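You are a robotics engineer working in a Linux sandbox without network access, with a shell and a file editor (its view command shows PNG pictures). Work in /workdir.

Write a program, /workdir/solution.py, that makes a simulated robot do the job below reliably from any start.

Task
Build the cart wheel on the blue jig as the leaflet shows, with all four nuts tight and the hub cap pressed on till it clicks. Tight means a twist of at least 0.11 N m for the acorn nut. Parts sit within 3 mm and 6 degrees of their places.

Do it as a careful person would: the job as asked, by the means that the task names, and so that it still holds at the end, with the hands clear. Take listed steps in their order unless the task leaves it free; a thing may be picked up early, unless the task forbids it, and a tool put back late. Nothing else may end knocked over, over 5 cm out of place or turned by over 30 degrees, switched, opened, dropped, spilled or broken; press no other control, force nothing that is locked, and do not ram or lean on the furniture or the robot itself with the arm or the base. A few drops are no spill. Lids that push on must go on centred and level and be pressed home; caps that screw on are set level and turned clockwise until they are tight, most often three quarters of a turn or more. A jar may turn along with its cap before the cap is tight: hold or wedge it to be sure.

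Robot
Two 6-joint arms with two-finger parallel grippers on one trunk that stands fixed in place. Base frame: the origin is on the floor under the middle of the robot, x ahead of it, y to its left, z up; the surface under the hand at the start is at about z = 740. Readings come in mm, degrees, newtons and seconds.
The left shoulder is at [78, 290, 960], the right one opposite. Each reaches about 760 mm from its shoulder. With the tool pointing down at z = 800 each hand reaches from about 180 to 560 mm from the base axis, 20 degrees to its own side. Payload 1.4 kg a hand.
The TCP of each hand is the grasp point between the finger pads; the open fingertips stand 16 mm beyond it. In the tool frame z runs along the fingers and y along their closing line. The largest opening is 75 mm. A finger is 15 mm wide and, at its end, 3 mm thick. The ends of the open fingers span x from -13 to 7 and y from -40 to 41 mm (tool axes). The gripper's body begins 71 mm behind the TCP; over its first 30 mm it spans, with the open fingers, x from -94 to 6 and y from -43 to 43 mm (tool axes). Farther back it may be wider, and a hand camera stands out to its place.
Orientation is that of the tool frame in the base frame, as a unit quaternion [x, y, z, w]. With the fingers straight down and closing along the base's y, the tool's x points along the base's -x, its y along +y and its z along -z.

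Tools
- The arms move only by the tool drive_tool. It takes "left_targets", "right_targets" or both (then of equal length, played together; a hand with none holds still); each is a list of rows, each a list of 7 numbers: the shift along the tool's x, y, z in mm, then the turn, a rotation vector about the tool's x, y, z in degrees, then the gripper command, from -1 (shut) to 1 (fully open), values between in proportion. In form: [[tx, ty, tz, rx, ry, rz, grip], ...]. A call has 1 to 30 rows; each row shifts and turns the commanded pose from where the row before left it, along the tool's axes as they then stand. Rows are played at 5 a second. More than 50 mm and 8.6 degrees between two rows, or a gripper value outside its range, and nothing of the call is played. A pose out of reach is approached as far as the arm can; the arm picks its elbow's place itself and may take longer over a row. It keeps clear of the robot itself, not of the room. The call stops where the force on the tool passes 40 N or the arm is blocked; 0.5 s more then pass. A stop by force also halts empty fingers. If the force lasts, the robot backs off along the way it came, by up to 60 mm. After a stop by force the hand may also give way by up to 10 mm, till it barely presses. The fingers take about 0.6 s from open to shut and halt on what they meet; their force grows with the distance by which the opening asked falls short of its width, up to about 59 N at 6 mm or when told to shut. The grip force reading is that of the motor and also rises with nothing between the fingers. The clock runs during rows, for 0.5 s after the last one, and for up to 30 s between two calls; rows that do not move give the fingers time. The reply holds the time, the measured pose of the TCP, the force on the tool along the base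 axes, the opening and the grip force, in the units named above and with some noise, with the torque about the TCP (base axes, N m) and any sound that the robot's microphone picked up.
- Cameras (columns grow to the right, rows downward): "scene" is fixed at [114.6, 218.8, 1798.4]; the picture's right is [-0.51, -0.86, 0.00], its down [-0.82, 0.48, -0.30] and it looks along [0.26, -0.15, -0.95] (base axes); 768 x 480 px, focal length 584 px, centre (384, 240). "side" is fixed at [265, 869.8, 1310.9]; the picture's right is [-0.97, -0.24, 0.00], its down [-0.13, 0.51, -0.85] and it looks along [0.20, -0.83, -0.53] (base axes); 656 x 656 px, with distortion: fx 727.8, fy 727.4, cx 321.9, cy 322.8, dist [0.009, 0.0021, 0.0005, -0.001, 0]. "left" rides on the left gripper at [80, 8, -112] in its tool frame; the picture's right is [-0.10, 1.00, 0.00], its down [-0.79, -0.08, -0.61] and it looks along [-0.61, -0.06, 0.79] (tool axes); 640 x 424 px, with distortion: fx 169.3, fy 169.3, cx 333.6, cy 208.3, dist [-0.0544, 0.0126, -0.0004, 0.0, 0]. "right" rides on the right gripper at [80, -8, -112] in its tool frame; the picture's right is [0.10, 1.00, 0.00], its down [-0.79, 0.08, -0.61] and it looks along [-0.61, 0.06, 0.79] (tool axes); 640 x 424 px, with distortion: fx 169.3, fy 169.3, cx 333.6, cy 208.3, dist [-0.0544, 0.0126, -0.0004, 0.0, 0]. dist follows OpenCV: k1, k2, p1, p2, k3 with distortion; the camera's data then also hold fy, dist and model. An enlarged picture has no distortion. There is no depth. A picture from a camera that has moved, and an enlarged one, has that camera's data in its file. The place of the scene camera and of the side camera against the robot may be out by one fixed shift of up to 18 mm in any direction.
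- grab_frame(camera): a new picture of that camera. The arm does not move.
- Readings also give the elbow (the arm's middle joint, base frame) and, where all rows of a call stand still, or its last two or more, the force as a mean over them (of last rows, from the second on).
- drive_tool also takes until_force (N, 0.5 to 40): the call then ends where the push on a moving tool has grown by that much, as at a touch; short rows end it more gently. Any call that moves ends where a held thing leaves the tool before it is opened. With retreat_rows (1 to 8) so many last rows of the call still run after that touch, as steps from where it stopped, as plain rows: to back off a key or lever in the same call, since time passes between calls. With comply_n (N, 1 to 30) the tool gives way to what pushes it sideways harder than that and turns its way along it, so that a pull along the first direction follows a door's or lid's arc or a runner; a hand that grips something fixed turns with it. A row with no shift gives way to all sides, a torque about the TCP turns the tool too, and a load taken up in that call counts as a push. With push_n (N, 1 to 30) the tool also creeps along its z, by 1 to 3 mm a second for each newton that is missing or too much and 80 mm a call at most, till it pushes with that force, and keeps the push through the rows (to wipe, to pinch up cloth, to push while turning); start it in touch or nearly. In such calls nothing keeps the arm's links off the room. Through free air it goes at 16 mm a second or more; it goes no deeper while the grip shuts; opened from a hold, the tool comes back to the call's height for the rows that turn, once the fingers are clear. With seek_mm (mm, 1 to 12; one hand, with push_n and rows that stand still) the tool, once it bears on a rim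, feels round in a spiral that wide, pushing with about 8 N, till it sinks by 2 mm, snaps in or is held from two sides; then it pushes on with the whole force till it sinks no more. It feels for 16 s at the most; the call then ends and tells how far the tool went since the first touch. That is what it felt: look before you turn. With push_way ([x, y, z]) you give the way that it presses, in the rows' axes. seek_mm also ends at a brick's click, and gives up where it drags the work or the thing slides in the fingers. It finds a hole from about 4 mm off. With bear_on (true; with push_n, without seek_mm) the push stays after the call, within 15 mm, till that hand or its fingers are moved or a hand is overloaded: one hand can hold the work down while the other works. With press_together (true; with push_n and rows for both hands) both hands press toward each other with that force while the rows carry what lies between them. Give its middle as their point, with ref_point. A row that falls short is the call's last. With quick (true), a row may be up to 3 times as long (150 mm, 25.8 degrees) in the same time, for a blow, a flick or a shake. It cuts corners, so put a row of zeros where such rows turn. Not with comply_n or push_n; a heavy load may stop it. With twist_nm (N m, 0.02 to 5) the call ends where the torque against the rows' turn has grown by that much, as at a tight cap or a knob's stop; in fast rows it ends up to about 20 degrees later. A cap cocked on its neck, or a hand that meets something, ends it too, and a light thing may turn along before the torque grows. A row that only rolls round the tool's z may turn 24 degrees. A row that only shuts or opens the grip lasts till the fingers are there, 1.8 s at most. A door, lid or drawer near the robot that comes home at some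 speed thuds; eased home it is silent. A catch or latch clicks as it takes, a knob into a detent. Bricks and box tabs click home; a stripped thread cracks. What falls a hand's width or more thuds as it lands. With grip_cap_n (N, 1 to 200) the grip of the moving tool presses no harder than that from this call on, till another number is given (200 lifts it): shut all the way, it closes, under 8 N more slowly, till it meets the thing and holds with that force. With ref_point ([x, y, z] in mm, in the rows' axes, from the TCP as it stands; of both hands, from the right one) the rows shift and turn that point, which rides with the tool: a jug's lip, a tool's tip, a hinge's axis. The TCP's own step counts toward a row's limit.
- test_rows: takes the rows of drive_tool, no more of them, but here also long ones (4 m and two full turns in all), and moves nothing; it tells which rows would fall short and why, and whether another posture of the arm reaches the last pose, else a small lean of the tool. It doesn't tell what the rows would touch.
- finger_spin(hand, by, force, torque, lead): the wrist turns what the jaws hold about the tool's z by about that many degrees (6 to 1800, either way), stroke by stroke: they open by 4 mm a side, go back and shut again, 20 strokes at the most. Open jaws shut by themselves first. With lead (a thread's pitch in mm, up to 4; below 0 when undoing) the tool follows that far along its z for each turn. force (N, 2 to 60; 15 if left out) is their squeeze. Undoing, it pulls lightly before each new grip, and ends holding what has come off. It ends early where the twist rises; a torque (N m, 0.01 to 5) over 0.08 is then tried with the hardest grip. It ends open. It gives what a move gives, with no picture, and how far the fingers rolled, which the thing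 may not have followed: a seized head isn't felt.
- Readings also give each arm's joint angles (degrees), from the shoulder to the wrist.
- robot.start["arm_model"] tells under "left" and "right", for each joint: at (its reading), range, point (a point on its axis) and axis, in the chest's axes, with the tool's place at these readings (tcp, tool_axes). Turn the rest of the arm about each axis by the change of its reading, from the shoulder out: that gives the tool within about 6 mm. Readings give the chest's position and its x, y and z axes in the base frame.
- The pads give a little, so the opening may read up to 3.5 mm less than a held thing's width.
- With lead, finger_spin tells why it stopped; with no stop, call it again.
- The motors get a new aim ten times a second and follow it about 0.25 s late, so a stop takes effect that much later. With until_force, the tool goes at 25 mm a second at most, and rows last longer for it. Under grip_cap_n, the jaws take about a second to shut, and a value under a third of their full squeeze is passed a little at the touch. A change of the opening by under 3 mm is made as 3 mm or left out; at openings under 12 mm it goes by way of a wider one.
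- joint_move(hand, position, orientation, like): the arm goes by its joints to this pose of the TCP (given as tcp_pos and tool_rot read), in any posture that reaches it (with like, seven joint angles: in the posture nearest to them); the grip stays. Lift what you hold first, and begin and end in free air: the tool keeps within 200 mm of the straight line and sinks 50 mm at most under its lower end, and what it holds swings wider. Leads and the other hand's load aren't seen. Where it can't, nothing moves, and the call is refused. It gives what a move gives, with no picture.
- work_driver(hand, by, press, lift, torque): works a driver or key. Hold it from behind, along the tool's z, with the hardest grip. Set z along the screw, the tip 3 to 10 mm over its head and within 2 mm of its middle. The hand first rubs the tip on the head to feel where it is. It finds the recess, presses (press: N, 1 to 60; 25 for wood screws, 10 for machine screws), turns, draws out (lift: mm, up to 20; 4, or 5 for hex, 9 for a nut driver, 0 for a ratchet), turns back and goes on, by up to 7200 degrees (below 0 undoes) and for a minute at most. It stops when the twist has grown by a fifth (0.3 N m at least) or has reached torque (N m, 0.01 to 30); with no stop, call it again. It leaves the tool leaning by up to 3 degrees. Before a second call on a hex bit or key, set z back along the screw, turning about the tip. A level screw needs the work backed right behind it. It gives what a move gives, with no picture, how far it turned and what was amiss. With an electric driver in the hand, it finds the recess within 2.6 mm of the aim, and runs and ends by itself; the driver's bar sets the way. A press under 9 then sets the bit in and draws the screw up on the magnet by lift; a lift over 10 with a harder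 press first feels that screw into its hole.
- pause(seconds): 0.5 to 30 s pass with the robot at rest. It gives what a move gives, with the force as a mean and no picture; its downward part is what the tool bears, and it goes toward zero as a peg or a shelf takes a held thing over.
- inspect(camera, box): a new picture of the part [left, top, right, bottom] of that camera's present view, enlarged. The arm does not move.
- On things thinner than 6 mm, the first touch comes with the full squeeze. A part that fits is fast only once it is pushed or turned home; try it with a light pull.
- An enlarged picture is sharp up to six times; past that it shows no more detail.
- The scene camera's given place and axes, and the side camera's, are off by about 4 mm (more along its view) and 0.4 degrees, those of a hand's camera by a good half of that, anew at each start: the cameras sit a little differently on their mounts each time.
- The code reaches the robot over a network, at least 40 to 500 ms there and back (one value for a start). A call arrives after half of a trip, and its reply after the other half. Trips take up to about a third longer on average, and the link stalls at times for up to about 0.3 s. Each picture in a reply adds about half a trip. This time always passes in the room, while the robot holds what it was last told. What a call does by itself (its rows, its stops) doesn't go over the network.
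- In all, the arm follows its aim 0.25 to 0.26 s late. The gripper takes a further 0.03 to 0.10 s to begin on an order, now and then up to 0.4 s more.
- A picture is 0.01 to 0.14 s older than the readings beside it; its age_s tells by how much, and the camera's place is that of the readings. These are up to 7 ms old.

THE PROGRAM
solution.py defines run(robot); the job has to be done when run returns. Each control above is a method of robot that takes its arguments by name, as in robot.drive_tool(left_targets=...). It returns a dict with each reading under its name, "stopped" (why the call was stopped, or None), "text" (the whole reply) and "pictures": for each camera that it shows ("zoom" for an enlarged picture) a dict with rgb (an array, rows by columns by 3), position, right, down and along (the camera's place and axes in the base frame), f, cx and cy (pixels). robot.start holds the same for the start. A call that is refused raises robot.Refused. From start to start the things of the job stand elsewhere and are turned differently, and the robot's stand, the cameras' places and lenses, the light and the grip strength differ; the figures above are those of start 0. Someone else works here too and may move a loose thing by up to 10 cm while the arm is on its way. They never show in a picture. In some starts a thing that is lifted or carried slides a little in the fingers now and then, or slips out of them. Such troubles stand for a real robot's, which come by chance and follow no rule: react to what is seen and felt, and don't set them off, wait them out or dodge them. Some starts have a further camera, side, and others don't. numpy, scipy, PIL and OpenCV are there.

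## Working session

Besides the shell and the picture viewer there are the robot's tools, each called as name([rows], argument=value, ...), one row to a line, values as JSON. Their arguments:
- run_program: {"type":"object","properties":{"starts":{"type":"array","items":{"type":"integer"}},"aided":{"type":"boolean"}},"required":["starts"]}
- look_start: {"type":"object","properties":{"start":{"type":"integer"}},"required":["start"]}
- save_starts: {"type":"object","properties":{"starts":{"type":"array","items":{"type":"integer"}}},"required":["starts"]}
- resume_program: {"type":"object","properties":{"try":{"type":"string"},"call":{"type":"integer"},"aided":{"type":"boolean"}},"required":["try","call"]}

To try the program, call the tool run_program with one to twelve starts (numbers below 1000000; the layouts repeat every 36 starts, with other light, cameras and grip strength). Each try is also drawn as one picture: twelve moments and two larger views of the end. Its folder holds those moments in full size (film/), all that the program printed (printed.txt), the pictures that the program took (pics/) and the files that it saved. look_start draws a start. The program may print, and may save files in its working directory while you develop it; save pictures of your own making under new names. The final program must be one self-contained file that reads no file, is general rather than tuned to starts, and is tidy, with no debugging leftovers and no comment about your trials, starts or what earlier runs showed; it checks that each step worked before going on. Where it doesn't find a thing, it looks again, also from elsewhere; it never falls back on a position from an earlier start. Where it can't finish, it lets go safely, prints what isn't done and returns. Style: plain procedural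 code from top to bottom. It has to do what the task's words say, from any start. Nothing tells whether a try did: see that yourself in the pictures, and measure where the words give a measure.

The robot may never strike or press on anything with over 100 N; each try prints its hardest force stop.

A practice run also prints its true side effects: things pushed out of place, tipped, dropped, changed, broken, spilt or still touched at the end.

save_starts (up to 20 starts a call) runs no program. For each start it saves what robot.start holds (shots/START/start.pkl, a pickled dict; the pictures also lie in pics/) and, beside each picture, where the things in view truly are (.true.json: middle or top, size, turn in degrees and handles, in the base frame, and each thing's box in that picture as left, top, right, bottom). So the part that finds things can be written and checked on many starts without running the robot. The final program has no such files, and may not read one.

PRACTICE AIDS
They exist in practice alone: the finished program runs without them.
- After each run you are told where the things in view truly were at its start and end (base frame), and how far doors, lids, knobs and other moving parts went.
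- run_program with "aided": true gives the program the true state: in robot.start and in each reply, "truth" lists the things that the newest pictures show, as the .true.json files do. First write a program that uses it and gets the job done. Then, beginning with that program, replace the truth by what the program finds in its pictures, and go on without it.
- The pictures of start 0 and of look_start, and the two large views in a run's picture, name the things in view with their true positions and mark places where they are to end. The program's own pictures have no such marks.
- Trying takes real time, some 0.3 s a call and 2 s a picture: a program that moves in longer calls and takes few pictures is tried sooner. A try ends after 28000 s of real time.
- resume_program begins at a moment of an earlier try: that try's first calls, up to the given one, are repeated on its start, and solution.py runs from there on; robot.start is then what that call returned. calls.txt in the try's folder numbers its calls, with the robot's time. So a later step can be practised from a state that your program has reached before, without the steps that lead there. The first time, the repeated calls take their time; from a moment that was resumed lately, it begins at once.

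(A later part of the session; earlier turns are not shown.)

```bash
cd /workdir && cat dev/fall.py; for n in 72 75 77 80 85 90; do echo == $n; W=170 ./lg 053_start$n | grep -E "STEP|DROPPED|RESULT|ASIDE|closed|TROUBLE|find_again failed|grasp fallen" | head -60; done
```

```text
def drop(part,rng):
    h=part['holder']; a=hand_pose(h); j=world['jig']['pose'][:3,3]
    way=(j-a[:3,3])*[1,1,0]; d=norm(way); way/=d
    travel(h,raised(h,shift(*way*rng.uniform(0,max(d-230,0)))@a))
    arms[h]['held']=None
    path=line_to(h,hand_pose(h),shift(*way*70)@hand_pose(h),12); w=GRIPS[part['kind']].width
    follow(h,path,[0]*1+[w+25]*(len(path)-1))
    part.update(pose=place_of(part),holder=None); dbg('DROPPED',part['kind'],part['pose'][:3,3])
def run(robot):
    if FROM: restore(Spy(robot),f'/workdir/runs/{FROM}.pkl')
    else:
        wake(Spy(robot)); get_ready(); survey(); find_rail(); checkpoint('s')
    rng=np.random.default_rng(int(world['jig']['pose'][0,3]*1000))
    for n,kind in enumerate(TESTS):
      try:
        DEV['limit']=DEV['t']+500
        dbg('STEP',n,kind)
        parts=[t for t in world['loose'] if t['kind']==kind]
        if not parts: continue
        part=parts[rng.integers(len(parts))]; part['seat']=seat_of(kind,STUDS[0] if kind in('nut','bolt') else (0,0))
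        if not take(part): dbg('not taken'); continue
        drop(part,rng)
        for k in range(6):
            forget(part); search(kind,part['pose'][:3,3])
            fallen=[t for t in world['loose'] if t['kind']=='fallen '+kind]
            dbg('RESULT',kind,k,'missing' if kind in missing() else 'fallen' if fallen else 'upright',[(t['pose'][:3,3].round(),round(yaw_of(t['pose']))) for t in fallen])
            if not fallen: break
            part=fallen[0]
            try:
                if take(part): put_back(part)
            except Slip: dbg('SLIP'); open_hand(part)
        checkpoint(str(n))
      except (Trouble,Abort) as e:
        DEV['limit']=1e9; dbg('TROUBLE',e); print('TROUBLE',n,repr(e))
        for t in [t for t in world['loose'] if t['kind'] in FALLEN]: forget(t)
        clear_away()
    DEV['limit']=1e9
    clear_away()
== 72
[82|114s] STEP 0 spacer
[97|133s] closed 17.40 [0.26 0.12 -1.37] [-0.2 1. -0.7]
[101|140s] DROPPED spacer [577.28 399.28 846.4]
[104|142s] RESULT spacer 0 upright []
[104|142s] STEP 1 nut
[116|162s] closed 12.90 [-0.18 -0.21 -0.03] [0.2 0.9 0.3]
[120|169s] DROPPED nut [517.07 -168.5 851.55]
[123|172s] RESULT nut 0 fallen [(array([487., -182., 740.]), 116)]
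[123|172s] grasp fallen nut ((-14.123102731553455), 'right', (25.544096992081677), 12, 0)
[125|179s] grasp fallen nut ((-14.133575396107666), 'right', (25.81597698785731), 12, 0)
[137|202s] closed 22.20 [0.94 -0.03 1.15] [1.9 -0.2 -0.4]
[141|208s] ASIDE [366.94 -485.04 747.1 -24.36 -87.59 -24.36] 20 -23.50 [-34.07 32.91 114.31 29.48 100.96 89.36]
[151|232s] RESULT nut 1 fallen [(array([359., -479., 740.]), -29)]
[151|232s] grasp fallen nut ((-5.313314564380078), 'right', (-29.316227051303883), 48, 0)
[153|238s] grasp fallen nut ((-5.276388083289018), 'right', (-29.955538603897708), 48, 0)
[161|257s] closed 14.80 [-0.57 -0.34 -0.12] [-1.3 1.1 0.8]
[165|264s] ASIDE [357.83 -478.26 740. -0. -0. 59.1] 20 -1.90 [-8.46 52.78 98.6 44.59 127.54 -57.81]
[173|282s] RESULT nut 2 upright []
[173|282s] STEP 2 bolt
[182|299s] closed 6.30 [-1.06 -0.03 -0.42] [-0.7 -0.7 2.]
[186|306s] DROPPED bolt [477.91 -20.8 847.7]
[220|369s] RESULT bolt 0 fallen [(array([453., -105., 740.]), 83)]
[220|369s] grasp fallen bolt ((-14.827547750959601), 'right', (-6.959707751134374), 12, 0)
[222|373s] grasp fallen bolt ((-14.66628160404202), 'right', (3.453252829225221), 12, 0)
[228|387s] find_again failed 0.44
[242|414s] RESULT bolt 1 fallen [(array([453., -103., 740.]), 89)]
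[242|414s] grasp fallen bolt ((-14.733909129964143), 'right', (-0.7081405748493808), 12, 0)
[244|422s] grasp fallen bolt ((-14.706433758814965), 'right', (0.9518370389771462), 12, 0)
[250|438s] closed 21.10 [0.41 -0.02 0.51] [-1.5 -0.8 2.3]
[254|445s] ASIDE [337.88 -537.69 747.2 -34.86 -94.39 -29.77] 20 -23.62 [-43.54 33.91 113.05 30.51 101.18 90.42]
[273|490s] RESULT bolt 2 fallen [(array([320., -523., 740.]), -41)]
[273|490s] grasp fallen bolt ((-5.682245283166395), 'right', (-41.28293116245064), 48, 0)
[275|498s] grasp fallen bolt ((-5.664817611709585), 'right', (-42.11966271698489), 48, 0)
[281|516s] closed 5.90 [-1.44 -0.11 -0.08] [-1. 0.3 2.9]
[285|522s] ASIDE [327.87 -526.78 740.75 2.6 -5.62 49.7] 20 -3.76 [-17.36 56.67 93.32 50.57 129.79 -56.5]
[302|561s] RESULT bolt 3 fallen [(array([327., -505., 740.]), -100)]
[302|561s] grasp fallen bolt ((-6.415626361614299), 'right', (-100.17168359185207), 48, 0)
[304|572s] grasp fallen bolt ((-6.635007764699984), 'right', (-100.2567078250329), 48, 0)
[312|590s] closed 5.90 [1.4 -0.27 -0.05] [-0.7 -1.1 0.1]
[316|599s] ASIDE [327.09 -528.46 740.75 2.59 -5.62 49.41] 20 -3.78 [-17.45 56.19 94.62 48.42 130.88 -55.04]
[324|610s] RESULT bolt 4 fallen [(array([283., -519., 740.]), -169)]
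[324|610s] grasp fallen bolt ((-14.82389178859402), 'right', (-78.97006397607302), 12, 0)
[326|622s] find_again failed 0.28
[385|770s] RESULT bolt 5 fallen [(array([284., -447., 740.]), -171)]
[385|770s] grasp fallen bolt ((-14.972158909534302), 'right', (9.022661102757866), 12, 0)
[386|786s] TROUBLE 
TROUBLE 2 Abort()
== 75
[92|118s] STEP 0 spacer
[103|132s] closed 17.80 [-1.43 -0.03 0.35] [-5.6 -2. 2.1]
[107|138s] DROPPED spacer [545.06 302.01 843.9]
[110|140s] RESULT spacer 0 upright []
[110|140s] STEP 1 nut
[121|157s] closed 12.90 [-0.72 -0.26 -0.09] [-2.3 -0.3 1.5]
[125|164s] DROPPED nut [473.57 -195.16 850.78]
[128|167s] RESULT nut 0 fallen [(array([505., -285., 740.]), -170)]
[128|167s] grasp fallen nut ((-14.886366905284087), 'right', (10.41244361761045), 12, 0)
[130|173s] grasp fallen nut ((-14.179185853932886), 'right', (11.390336080338187), 12, 0)
[136|190s] closed 15.00 [0.13 0.46 0.46] [-5.2 -0.3 3.6]
[140|195s] ASIDE [406.27 -408.62 747.1 -80.63 -61.17 -80.63] 20 -34.50 [-14.91 36.43 108. 33.01 77.91 -87.71]
[148|213s] RESULT nut 1 fallen [(array([494., -249., 740.]), 84)]
[148|213s] grasp fallen nut ((-18.13128140610508), 'right', (-5.954859131292892), 12, 0)
[150|217s] grasp fallen nut ((-15.057219816305915), 'right', (-6.668464673336757), 12, 0)
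[164|242s] closed 22.00 [2.04 -0.25 0.02] [-1.5 -0.2 0.3]
[168|247s] ASIDE [370.16 -499.77 747.1 -25.69 -87.31 -25.69] 20 -23.61 [-33.86 35.43 109.92 32.68 101.76 91.03]
[178|270s] RESULT nut 2 fallen [(array([360., -493., 740.]), -34)]
[178|270s] grasp fallen nut ((-4.911713700066777), 'right', (-34.45120365331172), 48, 0)
[180|276s] grasp fallen nut ((-4.82589067279025), 'right', (-34.8389686100422), 48, 0)
[187|293s] find_again failed 0.43
[190|297s] RESULT nut 3 fallen [(array([362., -494., 740.]), -34)]
[190|297s] grasp fallen nut ((-4.870805923104326), 'right', (-34.34855195560095), 48, 0)
[192|303s] grasp fallen nut ((-4.875431791467103), 'right', (-35.01177126113964), 48, 0)
[205|326s] closed 15.00 [-1.44 0.11 -1.15] [-0.8 0.1 -0.3]
[209|332s] ASIDE [390.84 -446.51 740.75 3.46 -5.32 66.05] 20 -4.10 [-1.42 55.91 91.28 48.23 127.77 -59.78]
[217|350s] RESULT nut 4 fallen [(array([410., -404., 740.]), -106)]
[217|350s] grasp fallen nut ((-13.977983623514737), 'right', (-16.483117050982088), 12, 0)
[219|354s] grasp fallen nut ((-13.97370226046851), 'right', (-14.886178615967083), 12, 0)
[227|372s] closed 22.00 [0.68 0.92 -0.2] [-2.4 1.2 2.4]
[231|377s] ASIDE [400.58 -451.99 747.1 -18.86 -88.56 -18.86] 20 -22.56 [-22.79 36.16 108.07 33.28 78.71 -87.71]
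[239|394s] RESULT nut 5 fallen [(array([421., -443., 740.]), -126)]
[239|394s] grasp fallen nut ((-14.184094402671523), 'right', (-35.702688766849604), 12, 0)
[241|399s] grasp fallen nut ((-14.196818594016879), 'right', (-36.44702742054889), 12, 0)
[252|418s] closed 22.00 [-0.54 0.93 0.02] [-1.3 0.2 0.]
[256|424s] ASIDE [383.48 -484.92 747.1 -23.32 -87.79 -23.32] 20 -22.72 [-28.61 36.06 108.36 32.79 77.77 -86.86]
[261|436s] STEP 2 bolt
[273|455s] closed 6.30 [0.33 0.12 -0.46] [0. -0.9 0.3]
[277|461s] DROPPED bolt [405.8 27.59 853.67]
[288|469s] RESULT bolt 0 upright []
== 77
[92|133s] STEP 0 spacer
[103|149s] closed 17.60 [0.89 -0.23 -0.57] [-0.9 -1.2 -0.4]
[107|156s] DROPPED spacer [556.68 189.71 841.02]
[110|158s] RESULT spacer 0 fallen [(array([548., 250., 740.]), -13)]
[110|158s] grasp fallen spacer ((-13.998176992892834), 'left', (-12.949143498331608), 12, 0)
[112|163s] grasp fallen spacer ((-13.948208679996082), 'left', (-13.16245859372296), 12, 0)
[117|173s] find_again failed 0.33
[120|177s] RESULT spacer 1 fallen [(array([545., 251., 740.]), -13)]
[120|177s] grasp fallen spacer ((-13.912716852605401), 'left', (-12.96068454153638), 12, 0)
[122|182s] grasp fallen spacer ((-13.99531626948166), 'left', (-13.906686657020686), 12, 0)
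[126|191s] find_again failed 0.43
[129|195s] RESULT spacer 2 fallen [(array([546., 251., 740.]), -13)]
[129|195s] grasp fallen spacer ((-13.928414406677463), 'left', (-12.949065877857748), 12, 0)
[131|200s] grasp fallen spacer ((-13.988018478900905), 'left', (-13.184068146304753), 12, 0)
[135|209s] find_again failed 0.26
[138|213s] RESULT spacer 3 fallen [(array([546., 250., 740.]), -13)]
[138|213s] grasp fallen spacer ((-13.937076097987546), 'left', (-13.007099544189856), 12, 0)
[140|218s] grasp fallen spacer ((-13.97580571823253), 'left', (-12.866919349653045), 12, 0)
[151|236s] closed 17.90 [-2.09 -1.13 -1.89] [5.2 -0.7 3.9]
[155|242s] ASIDE [445.44 492.83 749.3 20.84 -88.24 20.84] 20 -20.22 [-25.7 42.91 95.81 25.25 88.8 -3.25]
[163|257s] RESULT spacer 4 fallen [(array([419., 489., 740.]), 23)]
[163|257s] grasp fallen spacer ((-3.8510606405802505), 'left', (22.99976864887867), 48, 0)
[165|262s] find_again failed 0.02
[170|276s] RESULT spacer 5 fallen [(array([394., 430., 740.]), 53)]
[170|276s] grasp fallen spacer ((-14.19777960078914), 'left', (52.86888250938412), 12, 0)
[172|282s] grasp fallen spacer ((-14.207910488230949), 'left', (53.6891229382731), 12, 0)
[178|294s] closed 17.90 [-0.08 0.55 -0.27] [-3.4 -2. 2.4]
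[182|300s] ASIDE [335.57 530.34 749.3 31.22 -86.02 31.22] 20 -21.49 [-38.64 31.54 117.66 15.2 89.53 -0.32]
[187|312s] STEP 1 nut
[198|329s] closed 12.90 [0.18 0.03 -0.01] [1.3 0.2 0.1]
[202|336s] DROPPED nut [492.31 -160.35 845.99]
[205|339s] RESULT nut 0 upright []
[205|339s] STEP 2 bolt
[216|362s] closed 5.90 [-3.26 -0.36 -0.43] [0.9 0.2 0.1]
[220|369s] DROPPED bolt [465.83 23.48 847.81]
[249|421s] RESULT bolt 0 upright []
== 80
[94|124s] STEP 0 spacer
[102|135s] closed 17.70 [-0.9 0.11 -0.42] [-1.2 -1. 1.3]
[106|141s] DROPPED spacer [512.12 350.44 845.89]
[109|143s] RESULT spacer 0 fallen [(array([646., 459., 740.]), 16)]
[109|143s] grasp fallen spacer ((-3.7222311397460905), 'left', (16.251325140954634), 48, 0)
[111|148s] grasp fallen spacer ((-3.738214960791467), 'left', (15.638989458565874), 48, 0)
[128|173s] closed 17.40 [1.41 0.12 -0.57] [-0.1 0.2 0.7]
[132|180s] ASIDE [329.04 489.66 740. 0. 0. -54.82] 20 -1.68 [-12.4 51.45 102.69 48.62 125.93 -59.8]
[140|197s] RESULT spacer 1 upright []
[140|197s] STEP 1 nut
[155|221s] closed 12.90 [0.45 -0. -0.9] [0.8 0.2 -0.9]
[159|228s] DROPPED nut [544.36 -319.8 844.51]
[162|230s] RESULT nut 0 fallen [(array([544., -394., 740.]), -30)]
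[162|230s] grasp fallen nut ((-19.998127023040603), 'right', (-29.720897588217582), 12, 0)
[164|235s] grasp fallen nut ((-22.380349241061904), 'right', (-28.400159195725962), 12, 0)
[168|243s] find_again failed 0.00
[178|263s] RESULT nut 1 fallen [(array([543., -392., 740.]), -30)]
[178|263s] grasp fallen nut ((-20.851233215347065), 'right', (-29.734003339944422), 12, 0)
[180|270s] grasp fallen nut ((-22.78247332633705), 'right', (-29.320327898112538), 12, 0)
[187|280s] find_again failed 0.25
[190|284s] RESULT nut 2 fallen [(array([542., -391., 740.]), -30)]
[190|284s] grasp fallen nut ((-21.445464683689885), 'right', (-29.88338347461257), 12, 0)
[192|289s] find_again failed 0.23
[195|294s] RESULT nut 3 fallen [(array([542., -391., 740.]), -30)]
[195|294s] grasp fallen nut ((-21.552984023142713), 'right', (-30.148448005671924), 12, 0)
[197|300s] find_again failed 0.19
[200|305s] RESULT nut 4 fallen [(array([543., -392., 740.]), -30)]
[200|305s] grasp fallen nut ((-20.652400552836255), 'right', (-29.9004899467252), 12, 0)
[202|310s] grasp fallen nut ((-21.802679280702428), 'right', (-29.50711869315296), 12, 0)
[211|322s] closed 14.80 [-1.23 0.06 0.17] [-0.1 -0.4 0.5]
[215|328s] ASIDE [339.38 -534.25 747.1 -31.28 -86. -31.28] 20 -20.62 [-38.06 32.9 114.24 19.43 90.3 1.78]
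[223|344s] RESULT nut 5 fallen [(array([328., -523., 740.]), -41)]
[223|344s] grasp fallen nut ((-5.198842652721145), 'right', (-41.014486242586884), 48, 0)
[225|351s] grasp fallen nut ((-5.1885209244613915), 'right', (-41.96245978123741), 48, 0)
[238|375s] closed 14.80 [-0.22 -0.09 -0.53] [-0.4 -0.8 0.4]
[242|382s] ASIDE [332.22 -526.74 740. 0. -0. 50.21] 20 -1.75 [-14.25 54.9 94.57 47.84 128.85 -58.82]
[247|395s] STEP 2 bolt
[255|409s] closed 6.30 [-0.88 0.64 0.38] [-1. -1.3 1.3]
[259|415s] DROPPED bolt [407.63 -42.21 845.96]
[269|434s] RESULT bolt 0 upright []
== 85
[115|157s] STEP 0 spacer
[125|172s] closed 17.50 [-0.69 -0.23 0.35] [0.1 -1.2 -0.4]
[129|179s] DROPPED spacer [511.28 202.73 846.28]
[165|226s] RESULT spacer 0 missing []
[165|226s] STEP 1 nut
[178|242s] closed 13.00 [-0.72 0.19 0.01] [-0.3 -0.3 -0.1]
[182|249s] DROPPED nut [546.91 -277.3 845.07]
[185|251s] RESULT nut 0 fallen [(array([465., -284., 740.]), 146)]
[185|251s] grasp fallen nut ((-14.544684843521978), 'right', (-34.296671943620595), 12, 0)
[187|258s] grasp fallen nut ((-16.54471190376408), 'right', (-34.740834203032136), 12, 0)
[191|270s] find_again failed 0.00
[195|274s] RESULT nut 1 upright []
[195|274s] STEP 2 bolt
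[203|290s] closed 6.00 [-0.97 -0.33 -0.08] [-1.7 1.6 2.6]
[207|296s] DROPPED bolt [431.8 79.5 846.09]
[222|322s] RESULT bolt 0 fallen [(array([373., 151., 740.]), -91)]
[222|322s] grasp fallen bolt ((-15.230835886420836), 'left', (-91.2618323401645), 12, 0)
[224|329s] grasp fallen bolt ((-15.216335216088893), 'left', (-89.55129570406227), 12, 0)
[231|344s] closed 6.00 [-0.25 -0.35 -0.47] [-1.8 -0.2 2.9]
[235|352s] ASIDE [375.8 143.21 747.2 -22.77 -97.05 -19.44] 20 -30.26 [26.02 25.32 131.75 1.52 90.38 -0.07]
[243|367s] RESULT bolt 1 fallen [(array([358., 152., 740.]), -28)]
[243|367s] grasp fallen bolt ((-5.89481173812356), 'left', (-28.22610353837061), 48, 0)
[245|372s] grasp fallen bolt ((-5.79832536100885), 'left', (-26.15840805904844), 48, 0)
[256|392s] closed 6.00 [0.22 -0.36 -0.52] [-0.6 0. -0.3]
[260|399s] ASIDE [329.86 485.82 740.75 6.52 -3.43 124.42] 20 -3.73 [-61.02 54.52 99.96 49.51 50.68 55.4]
[270|422s] RESULT bolt 2 upright []
== 90
[86|110s] STEP 0 spacer
[98|127s] closed 17.50 [0.13 -0.68 0.09] [-2.6 0.4 2.9]
[102|133s] DROPPED spacer [556.08 323.44 847.19]
[105|135s] RESULT spacer 0 upright []
[105|135s] STEP 1 nut
[116|153s] closed 13.10 [-0.38 0.12 -0.03] [0.9 -0.1 -0.4]
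[120|159s] DROPPED nut [355.48 -273.52 845.16]
[123|162s] RESULT nut 0 fallen [(array([315., -333., 740.]), 68)]
[123|162s] grasp fallen nut ((-11.410925816660109), 'right', (68.48752910280209), 48, 0)
[125|169s] grasp fallen nut ((-10.813577457783909), 'right', (68.64963839094722), 48, 0)
[135|191s] closed 14.90 [0.73 -1.17 -0.56] [-0.1 0.8 0.8]
[139|199s] ASIDE [378.62 -463.47 740. 0. -0. -117.16] 20 -1.71 [-46.51 53.64 95.27 45.06 52.58 59.06]
[180|297s] RESULT nut 1 upright []
[180|297s] STEP 2 bolt
[196|326s] closed 6.00 [-0.55 -0.48 1.19] [0.4 0.3 -0.5]
[200|332s] DROPPED bolt [451.91 16.08 843.68]
[216|359s] RESULT bolt 0 upright []
```

```bash
cd /workdir && cat src/p5_setup.py; cat dev/steps.py; cat st final.sh
```

```text
# ---------------------------------------------------------------- getting to know the arms

def wake(robot):
    world.update(robot=robot, jig=None, loose=[], built=[], heard=[], rail=None)
    for hand in SIDE:
        picture, tool = robot.start['pictures'][hand], read_tool(robot.start, hand)
        q, mount = solve_joints(hand, tool), inv(tool) @ camera_frame(picture)
        arms[hand] = {'q': q, 'aim': q, 'side': np.zeros(6), 'play': np.zeros(6), 'opening': 75.0, 'held': None,
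                      'lead': np.array([-FRICTION, FRICTION]), 'errors': np.zeros(len(ERROR_SIZES)),
                      'patch': np.eye(4), 'sightings': [], 'mount': mount,
                      'lens': {'f': picture['f'], 'k': picture.get('dist', (0, 0)),
                               'centre': np.array([picture['cx'], picture['cy']]),
                               'size': np.array(picture['rgb'].shape[1::-1])}}
    take_readings(robot.start)


def heading(hand, point):
    """The direction from the arm's foot to the point."""
    return np.arctan2(point[1] - 300 * SIDE[hand], point[0] - 60) / RAD


def within_reach(hand, point, yaw, tilt):
    """A hand pose at the point, leaning by tilt or as much more as it takes to get there."""
    poses = [pose(pointing(yaw, t), point) for t in np.arange(tilt, 56, 3)]
    return next((p for p in poses if joint_room(hand, p) > 4), poses[-1])


def raised(hand, target):
    """The target, raised until the hand and what it holds pass over all that stands on the table."""
    held = arms[hand]['held']
    lowest = apply(target, hand_points(hand, 0))[:, 2].min()
    if held:
        lowest = min(lowest, (target @ held['pose'])[2, 3])
    return shift(z=max(TABLE + 105 - lowest, 0)) @ target


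def travel(hand, target, opening=None):
    """Up, over and down to the target; the other hand makes room first."""
    gap = hand_pose(OTHER[hand])[:3, 3] - target[:3, 3]
    if -gap[1] * SIDE[hand] < 165 and norm(gap[:2]) < 330:
        park(OTHER[hand])
    arms[hand]['patch'] = np.eye(4)
    stops = [hand_pose(hand)]
    for stop in (raised(hand, stops[0]), raised(hand, target), target):
        if norm(untwist(inv(stops[-1]) @ stop)) > 4:
            stops.append(stop)
    move(hand, *(stops[1:] or [target]), opening=opening)


def park(hand):
    travel(hand, pose(pointing(0, 8), (330, 380 * SIDE[hand], TABLE + 190)))


def blue_patch(view):
    """The outline of the largest blue area."""
    tone = tones(cv2.GaussianBlur(view['rgb'], (0, 0), 1.2)) - wood_tone(view)
    mask = cv2.morphologyEx((tone[..., 2] - tone[..., 1] > 0.66).astype('u1'), cv2.MORPH_OPEN, np.ones((3, 3)))
    contours = cv2.findContours(mask, cv2.RETR_EXTERNAL, cv2.CHAIN_APPROX_SIMPLE)[0]
    hulls = [cv2.convexHull(contour) for contour in contours]
    areas = [cv2.contourArea(on_plane(view, hull[:, 0], TABLE + 10)[:, :2].astype('f4')) for hull in hulls]
    fitting = [(cv2.contourArea(hull), i) for i, hull in enumerate(hulls) if 0.4 < areas[i] / 170 ** 2 < 2.2]
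    return hulls[max(fitting)[1]] if fitting else None


def onto_blue(view, hull):
    """Corrects the view's pose until the jig's plate lies on the blue area."""
    rim = apply(world['jig']['pose'], np.vstack([np.linspace(a, b, 7)[1:-1] for a, b in loop(PLATE - [0, 0, 3])]))
    start, spread, step = view['pose'], np.array([15, 15, 10, 3, 3, 4]), np.zeros(6)

    def distances(six):
        spots = pixels(view, apply(inv(start @ twist(six) @ view['mount']), rim))
        return np.array([cv2.pointPolygonTest(hull, (float(u), float(v)), True) for u, v in spots]) / 3
    for _ in range(12):
        miss = distances(step)
        rows = np.array([(distances(step + 0.1 * e) - miss) / 0.1 for e in np.eye(6)]).T
        weight = 1 / np.sqrt(1 + miss ** 2)
        step -= np.linalg.solve(rows.T @ (rows * weight[:, None]) + np.diag(spread ** -2.0),
                                rows.T @ (weight * miss) + step / spread ** 2)
    view['pose'] = start @ twist(step)


def find_jig():
    for hand, x, y in itertools.product(SIDE, (380, 440), (120, 0, 240)):
        spot = (x, y * SIDE[hand], TABLE + 230)
        travel(hand, within_reach(hand, spot, 0, 18))
        view = picture_of(hand, [110, 20, 530, 298])
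        hull = blue_patch(view)
        if hull is not None:
            middle, sides, turn = cv2.minAreaRect(on_plane(view, hull[:, 0], TABLE + 7)[:, :2].astype('f4'))
            if 130 < min(sides) and max(sides) < 230:
                world['jig'] = thing_of('jig', pose(rz(wrap(turn, 90)), (*middle, TABLE)))
                return
    raise Trouble('the blue jig was not found')


def record(view):
    """Keeps the view's measured pose for the arm's error model."""
    arm = arms[view['hand']]
    arm['sightings'].append((arm['q'].copy(), arm['play'].copy(), inv(world['jig']['pose']) @ view['pose']))
    fit_errors(view['hand'])


def measure_fingers(hand):
    """Finds where the camera truly sits against the fingers."""
    arm = arms[hand]
    for turn in (0, 15, -15, 30):
        move(hand, within_reach(hand, (360, (480 - 2 * abs(turn)) * SIDE[hand], TABLE + 140), turn, 5))
        view = look(hand, apply(hand_pose(hand), (-5, 0, 5)), 130)
        fingers = {'kind': 'fingers', 'holder': None, 'pose': view['pose'], 'shape': finger_shape(arm['width'])}
        for reach, step, blur in ((7, 0.7, 3.0), (2, 0.25, 2.0)):
            shifts = grid(*((way, reach, step) for way in np.eye(3)))
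            fingers['pose'] = best_shift([view], [fingers], shifts, blur=blur)[0] @ fingers['pose']
        fit([view], [fingers], [(fingers, [3, 3, 3, 0.15, 0.15, 0.15])])
        dbg('fingers', hand, fingers['match'], untwist(inv(view['pose']) @ fingers['pose']))  #D
        if fingers['match'] > 0.85:
            arm['mount'] = inv(fingers['pose']) @ eye_of(view)
            return
    raise Trouble(f'the {hand} camera could not measure its fingers')


def align(view, things, point, reach, screens=()):
    """Shifts the view's pose square to its ray, so that the things' edges roughly meet the picture's."""
    step = max(2.5 * apply(inv(eye_of(view)), point)[2] / view['f'], reach / 14)
    view['pose'] = inv(best_shift([view], things, across_grid(view, point, reach, step), screens, 2.5)[0]) @ view['pose']


def calibrate(hand):
    """Measures the hand's true pose against the jig in a round of postures."""
    jig, s, arm = world['jig'], SIDE[hand], arms[hand]
    postures = [(-130, 70, 200, 0, 18), (-90, 40, 140, -35, 28), (-50, 20, 130, 30, 35), (-170, -20, 130, 25, 15),
                (-190, 110, 120, -20, 10), (-130, 230, 160, -40, 15), (-70, 330, 170, -35, 20),
                (0, 220, 140, -15, 35), (-70, 60, 125, 5, 25)]
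    for x, y, z, yaw, tilt in postures:
        spot = jig['pose'][:3, 3] + [x, y * s, z]
        travel(hand, within_reach(hand, spot, heading(hand, spot) + yaw * s, tilt))
        view = look(hand, apply(jig['pose'], (0, 0, 20)), 420 if len(arm['sightings']) < 2 else 300)
        if view is None:
            continue
        guess = view['pose']
        for by_colour in ((True,) if len(arm['sightings']) < 2 else (False, True)):
            view['pose'] = guess
            hull = blue_patch(view) if by_colour else None
            if hull is not None:
                onto_blue(view, hull)
            align(view, [jig], jig['pose'][:3, 3], 9)
            fit([view], [jig], [(view, [8, 8, 8, 3, 3, 3])], reaches=(16, 10, 6, 3, 2, 2))
            dbg('cal', hand, by_colour, jig['match'], jig['count'], untwist(inv(guess) @ view['pose']))  #D
            if jig['match'] > 0.65 and jig['count'] > 120:
                record(view)
                break
    if len(arm['sightings']) < 5:
        raise Trouble(f'the {hand} camera could not measure the jig')


def get_ready():
    for hand in SIDE:
        park(hand)
        measure_fingers(hand)
    find_jig()
    for hand in SIDE:
        calibrate(hand)
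        if hand == 'left':
            foot = twist(arms[hand]['errors'][:6] * [1, 1, 0, 0, 0, 1])
            world['jig']['pose'] = inv(foot) @ world['jig']['pose']
            arms[hand]['errors'][[0, 1, 5]] = 0
            fit_errors(hand)
        park(hand)

_enter=enter
def enter(part):
    if DROPS and part['kind']=='washer' and len(world['built'])==12 and not DEV.get('dropped') and int(world['jig']['pose'][0,3]*1000)%2:
        DEV['dropped']=1; h=part['holder']
        move(h,shift(*(world['jig']['pose'][:3,:3]@[-12,28,0]))@hand_pose(h),pace=6); dbg('DROP')
        set_fingers(h,30); raise Slip('dropped on purpose')
    _enter(part)
DROPS=0
def run(robot):
    if FROM: restore(Spy(robot),f'/workdir/runs/{FROM}.pkl')
    else:
        wake(Spy(robot)); get_ready(); checkpoint('cal')
        survey(); dbg('missing',missing(),[(t['kind'][:3],*t['pose'][:2,3].round()) for t in world['loose']]); find_rail(); checkpoint('s'); fetch_washers(); dbg('washers',[t['pose'][:3,3].round() for t in world['loose'] if t['kind']=='washer']); checkpoint('0')
    try:
        for i in range(len(world['built']),UPTO):
            DEV['limit']=DEV['t']+(750 if LEAFLET[i][0]=='nut' else 550) if DEV['t'] else 1e9
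            dbg('STEP',i,LEAFLET[i]);build_in(*LEAFLET[i]);checkpoint(str(i+1))
    except (Trouble,Abort) as e:
        DEV['limit']=1e9
        dbg('TROUBLE',e); print('TROUBLE',i,repr(e)); checkpoint('trouble')
        for h in SIDE: world['robot'].grab_frame(camera=h)
    clear_away()
#!/bin/bash
# st UPTO [run/state] : builds the stepwise program; prints the call to resume from
cd /workdir; (echo "UPTO=$1; FROM='$2'"; cat dev/steps.py) > /tmp/e.py; ./build.sh /tmp/e.py
[ -n "$2" ] && python -c "import pickle;print('call',pickle.load(open('runs/$2.pkl','rb'))[2])"; true
#!/bin/bash
cd /workdir; cat src/p[0-9]*.py | grep -v '  #D$' > solution.py; python -m py_compile solution.py && grep -n "dbg\|DEV" solution.py; wc -l solution.py
```

```bash
cd /workdir && W=200 ./lg 053_start77 | sed -n '/RESULT spacer 0/,/RESULT spacer 4/p' | head -60; W=200 ./lg 053_start80 | sed -n '/RESULT nut 0/,/RESULT nut 5/p' | head -70; cat dev/pics.py
```

```text
[110|158s] RESULT spacer 0 fallen [(array([548., 250., 740.]), -13)]
[110|158s] grasp fallen spacer ((-13.998176992892834), 'left', (-12.949143498331608), 12, 0)
[112|163s] find_again fallen spacer 0.81 74 [-1.49 -0.18 -6.12 0. 0.14 -0.21]
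[112|163s] grasp fallen spacer ((-13.948208679996082), 'left', (-13.16245859372296), 12, 0)
[115|171s] find_again fallen spacer 0.58 96 [2.87 -0.1 -2.26 0.01 0.11 -1.84]
[117|173s] find_again failed 0.33
[120|177s] identify [544.39 248.71 756.] [('seal', 0.3, 88), ('spacer', 0.28, 65), ('washer', 0.3, 36), ('fallen spacer', 0.74, 73)]
[120|177s] RESULT spacer 1 fallen [(array([545., 251., 740.]), -13)]
[120|177s] grasp fallen spacer ((-13.912716852605401), 'left', (-12.96068454153638), 12, 0)
[122|182s] find_again fallen spacer 0.88 69 [3.34 -0.39 -8.26 0. 0.42 -0.95]
[122|182s] grasp fallen spacer ((-13.99531626948166), 'left', (-13.906686657020686), 12, 0)
[124|189s] find_again fallen spacer 0.47 107 [0.43 -0.07 0.51 -0.01 0.14 1.57]
[126|191s] find_again failed 0.43
[129|195s] identify [542.82 249.68 756.] [('seal', 0.26, 86), ('spacer', 0.29, 67), ('washer', 0.3, 36), ('fallen spacer', 0.75, 73)]
[129|195s] RESULT spacer 2 fallen [(array([546., 251., 740.]), -13)]
[129|195s] grasp fallen spacer ((-13.928414406677463), 'left', (-12.949065877857748), 12, 0)
[131|200s] find_again fallen spacer 0.79 73 [2.76 -0.22 -7.44 0. 0.38 -0.23]
[131|200s] grasp fallen spacer ((-13.988018478900905), 'left', (-13.184068146304753), 12, 0)
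[133|207s] find_again fallen spacer 0.50 105 [2.61 0.61 -2.5 0.01 0.12 -3.1]
[135|209s] find_again failed 0.26
[138|213s] identify [544.74 248.02 756.] [('seal', 0.23, 88), ('spacer', 0.3, 67), ('washer', 0.26, 38), ('fallen spacer', 0.78, 73)]
[138|213s] RESULT spacer 3 fallen [(array([546., 250., 740.]), -13)]
[138|213s] grasp fallen spacer ((-13.937076097987546), 'left', (-13.007099544189856), 12, 0)
[140|218s] find_again fallen spacer 0.86 72 [2.07 0.31 -7.58 0. 0.23 0.14]
[140|218s] grasp fallen spacer ((-13.97580571823253), 'left', (-12.866919349653045), 12, 0)
[142|225s] find_again fallen spacer 0.54 104 [0.38 -0.25 0.59 0. -0.02 -2.77]
[144|227s] find_again fallen spacer 0.45 88 [1.91 -0.63 -0.93 0. -0.02 6.54]
[150|234s] at grasp [-1.6 -0.64 -2.]
[151|236s] closed 17.90 [-2.09 -1.13 -1.89] [5.2 -0.7 3.9]
[153|238s] in hand 17.90 0.37 118 [-0. 0. 0. 0. -0. -0.] [0.7 0.6 -3.]
[155|242s] ASIDE [445.44 492.83 749.3 20.84 -88.24 20.84] 20 -20.22 [-25.7 42.91 95.81 25.25 88.8 -3.25]
[163|257s] identify [421.83 490.13 756.] [('seal', 0.26, 87), ('spacer', 0.26, 70), ('washer', 0.25, 36), ('fallen spacer', 0.74, 74)]
[163|257s] RESULT spacer 4 fallen [(array([419., 489., 740.]), 23)]
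[162|230s] RESULT nut 0 fallen [(array([544., -394., 740.]), -30)]
[162|230s] grasp fallen nut ((-19.998127023040603), 'right', (-29.720897588217582), 12, 0)
[164|235s] find_again fallen nut 0.90 20 [-1.96 -0.75 -7.69 -0.01 0. 1.32]
[164|235s] grasp fallen nut ((-22.380349241061904), 'right', (-28.400159195725962), 12, 0)
[166|241s] find_again fallen nut 0.85 30 [-0.61 2.49 1.45 -0.22 -0.06 -2.13]
[168|243s] find_again failed 0.00
[171|247s] identify [547.66 -393.98 752.] [('lower bearing', 0.12, 59), ('upper bearing', 0.11, 69), ('nut', 0.43, 37), ('bolt', 0.36, 24), ('fallen nut', 0.51, 40)]
[172|247s] identify [519.85 -268.86 752.] [('lower bearing', 0.12, 93), ('upper bearing', 0.08, 120), ('nut', 0.1, 58), ('bolt', 0.17, 34), ('fallen nut', 0.36, 48)]
[173|247s] identify [579.43 -610.45 752.] [('lower bearing', 0.1, 78), ('upper bearing', 0.07, 100), ('nut', 0.11, 41), ('bolt', 0.19, 42), ('fallen nut', 0.46, 41)]
[174|247s] identify [488.08 -598.53 752.] [('lower bearing', 0.08, 82), ('upper bearing', 0.06, 95), ('nut', 0.08, 49), ('bolt', 0.09, 35), ('fallen nut', 0.17, 42)]
[175|247s] identify [492.05 -372.13 752.] [('lower bearing', 0.21, 51), ('upper bearing', 0.31, 48), ('nut', 0.3, 38), ('bolt', 0.31, 34), ('fallen nut', 0.38, 41)]
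[176|247s] identify [517.87 -215.24 752.] [('lower bearing', 0.06, 53), ('upper bearing', 0.07, 71), ('nut', 0.2, 38), ('bolt', 0.33, 39), ('fallen nut', 0.17, 52)]
[178|263s] identify [547.66 -393.98 752.] [('lower bearing', 0.16, 86), ('upper bearing', 0.12, 108), ('nut', 0.48, 43), ('bolt', 0.33, 33), ('fallen nut', 0.96, 33)]
[178|263s] RESULT nut 1 fallen [(array([543., -392., 740.]), -30)]
[178|263s] grasp fallen nut ((-20.851233215347065), 'right', (-29.734003339944422), 12, 0)
[180|270s] find_again fallen nut 0.95 19 [-1.59 -1. -5.98 -0.04 -0.03 0.41]
[180|270s] grasp fallen nut ((-22.78247332633705), 'right', (-29.320327898112538), 12, 0)
[184|277s] find_again fallen nut 0.86 21 [-0.27 0.53 -0.27 -0. -0.01 2.39]
[187|280s] find_again failed 0.25
[190|284s] identify [546.96 -395.82 752.] [('lower bearing', 0.15, 57), ('upper bearing', 0.13, 74), ('nut', 0.46, 39), ('bolt', 0.34, 21), ('fallen nut', 0.82, 30)]
[190|284s] RESULT nut 2 fallen [(array([542., -391., 740.]), -30)]
[190|284s] grasp fallen nut ((-21.445464683689885), 'right', (-29.88338347461257), 12, 0)
[192|289s] find_again failed 0.23
[195|294s] identify [547.47 -393.38 752.] [('lower bearing', 0.18, 59), ('upper bearing', 0.13, 73), ('nut', 0.52, 36), ('bolt', 0.35, 39), ('fallen nut', 0.9, 30)]
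[195|294s] RESULT nut 3 fallen [(array([542., -391., 740.]), -30)]
[195|294s] grasp fallen nut ((-21.552984023142713), 'right', (-30.148448005671924), 12, 0)
[197|300s] find_again failed 0.19
[200|305s] identify [548.24 -394.84 752.] [('lower bearing', 0.15, 69), ('upper bearing', 0.08, 83), ('nut', 0.48, 39), ('bolt', 0.28, 25), ('fallen nut', 0.84, 30)]
[200|305s] RESULT nut 4 fallen [(array([543., -392., 740.]), -30)]
[200|305s] grasp fallen nut ((-20.652400552836255), 'right', (-29.9004899467252), 12, 0)
[202|310s] find_again fallen nut 0.81 20 [-0.29 -1.29 -7.32 -0.04 -0.01 0.39]
[202|310s] grasp fallen nut ((-21.802679280702428), 'right', (-29.50711869315296), 12, 0)
[204|314s] find_again fallen nut 0.92 28 [-0.39 0.27 0.16 -0.14 -0.02 0.13]
[207|317s] find_again fallen nut 0.88 7 [-0.72 0.28 -0.3 -0.01 -0.01 4.51]
[210|321s] at grasp [-0.57 0.32 0.17]
[211|322s] closed 14.80 [-1.23 0.06 0.17] [-0.1 -0.4 0.5]
[213|324s] in hand 14.80 0.51 84 [2.68 -0.2 -1.68 -0.09 -0.87 -2.76] [-1.1 0.2 -2.8]
[215|328s] ASIDE [339.38 -534.25 747.1 -31.28 -86. -31.28] 20 -20.62 [-38.06 32.9 114.24 19.43 90.3 1.78]
[223|344s] identify [331.73 -524.49 752.] [('lower bearing', 0.18, 98), ('upper bearing', 0.14, 105), ('nut', 0.27, 58), ('bolt', 0.25, 52), ('fallen nut', 0.83, 53)]
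[223|344s] RESULT nut 5 fallen [(array([328., -523., 740.]), -41)]
# pics.py run call call ... : the pictures taken at (or first after) those calls
exec(open('dev/off.py').read())
run='runs/'+sys.argv[1];R=records(run,'fit');ims=[]
for c in map(int,sys.argv[2:]):
    rs=[r for r in R if r['call']>=c];r=[x for x in rs if x['call']==rs[0]['call']][-1]
    V,T=revive(r)
    for v in V: ims.append(draw(v,[] if os.environ.get('RAW') else T[:r['n']],V,T[r['n']:],gamma=float(os.environ.get('G',1)))[::-1,::-1].copy());cv2.putText(ims[-1],f"{r['call']} {v['hand']}",(3,16),0,.55,(0,255,255),1)
sheet(ims,'v/a.png',int(os.environ.get('C',3)),int(os.environ.get('W',480)))
```

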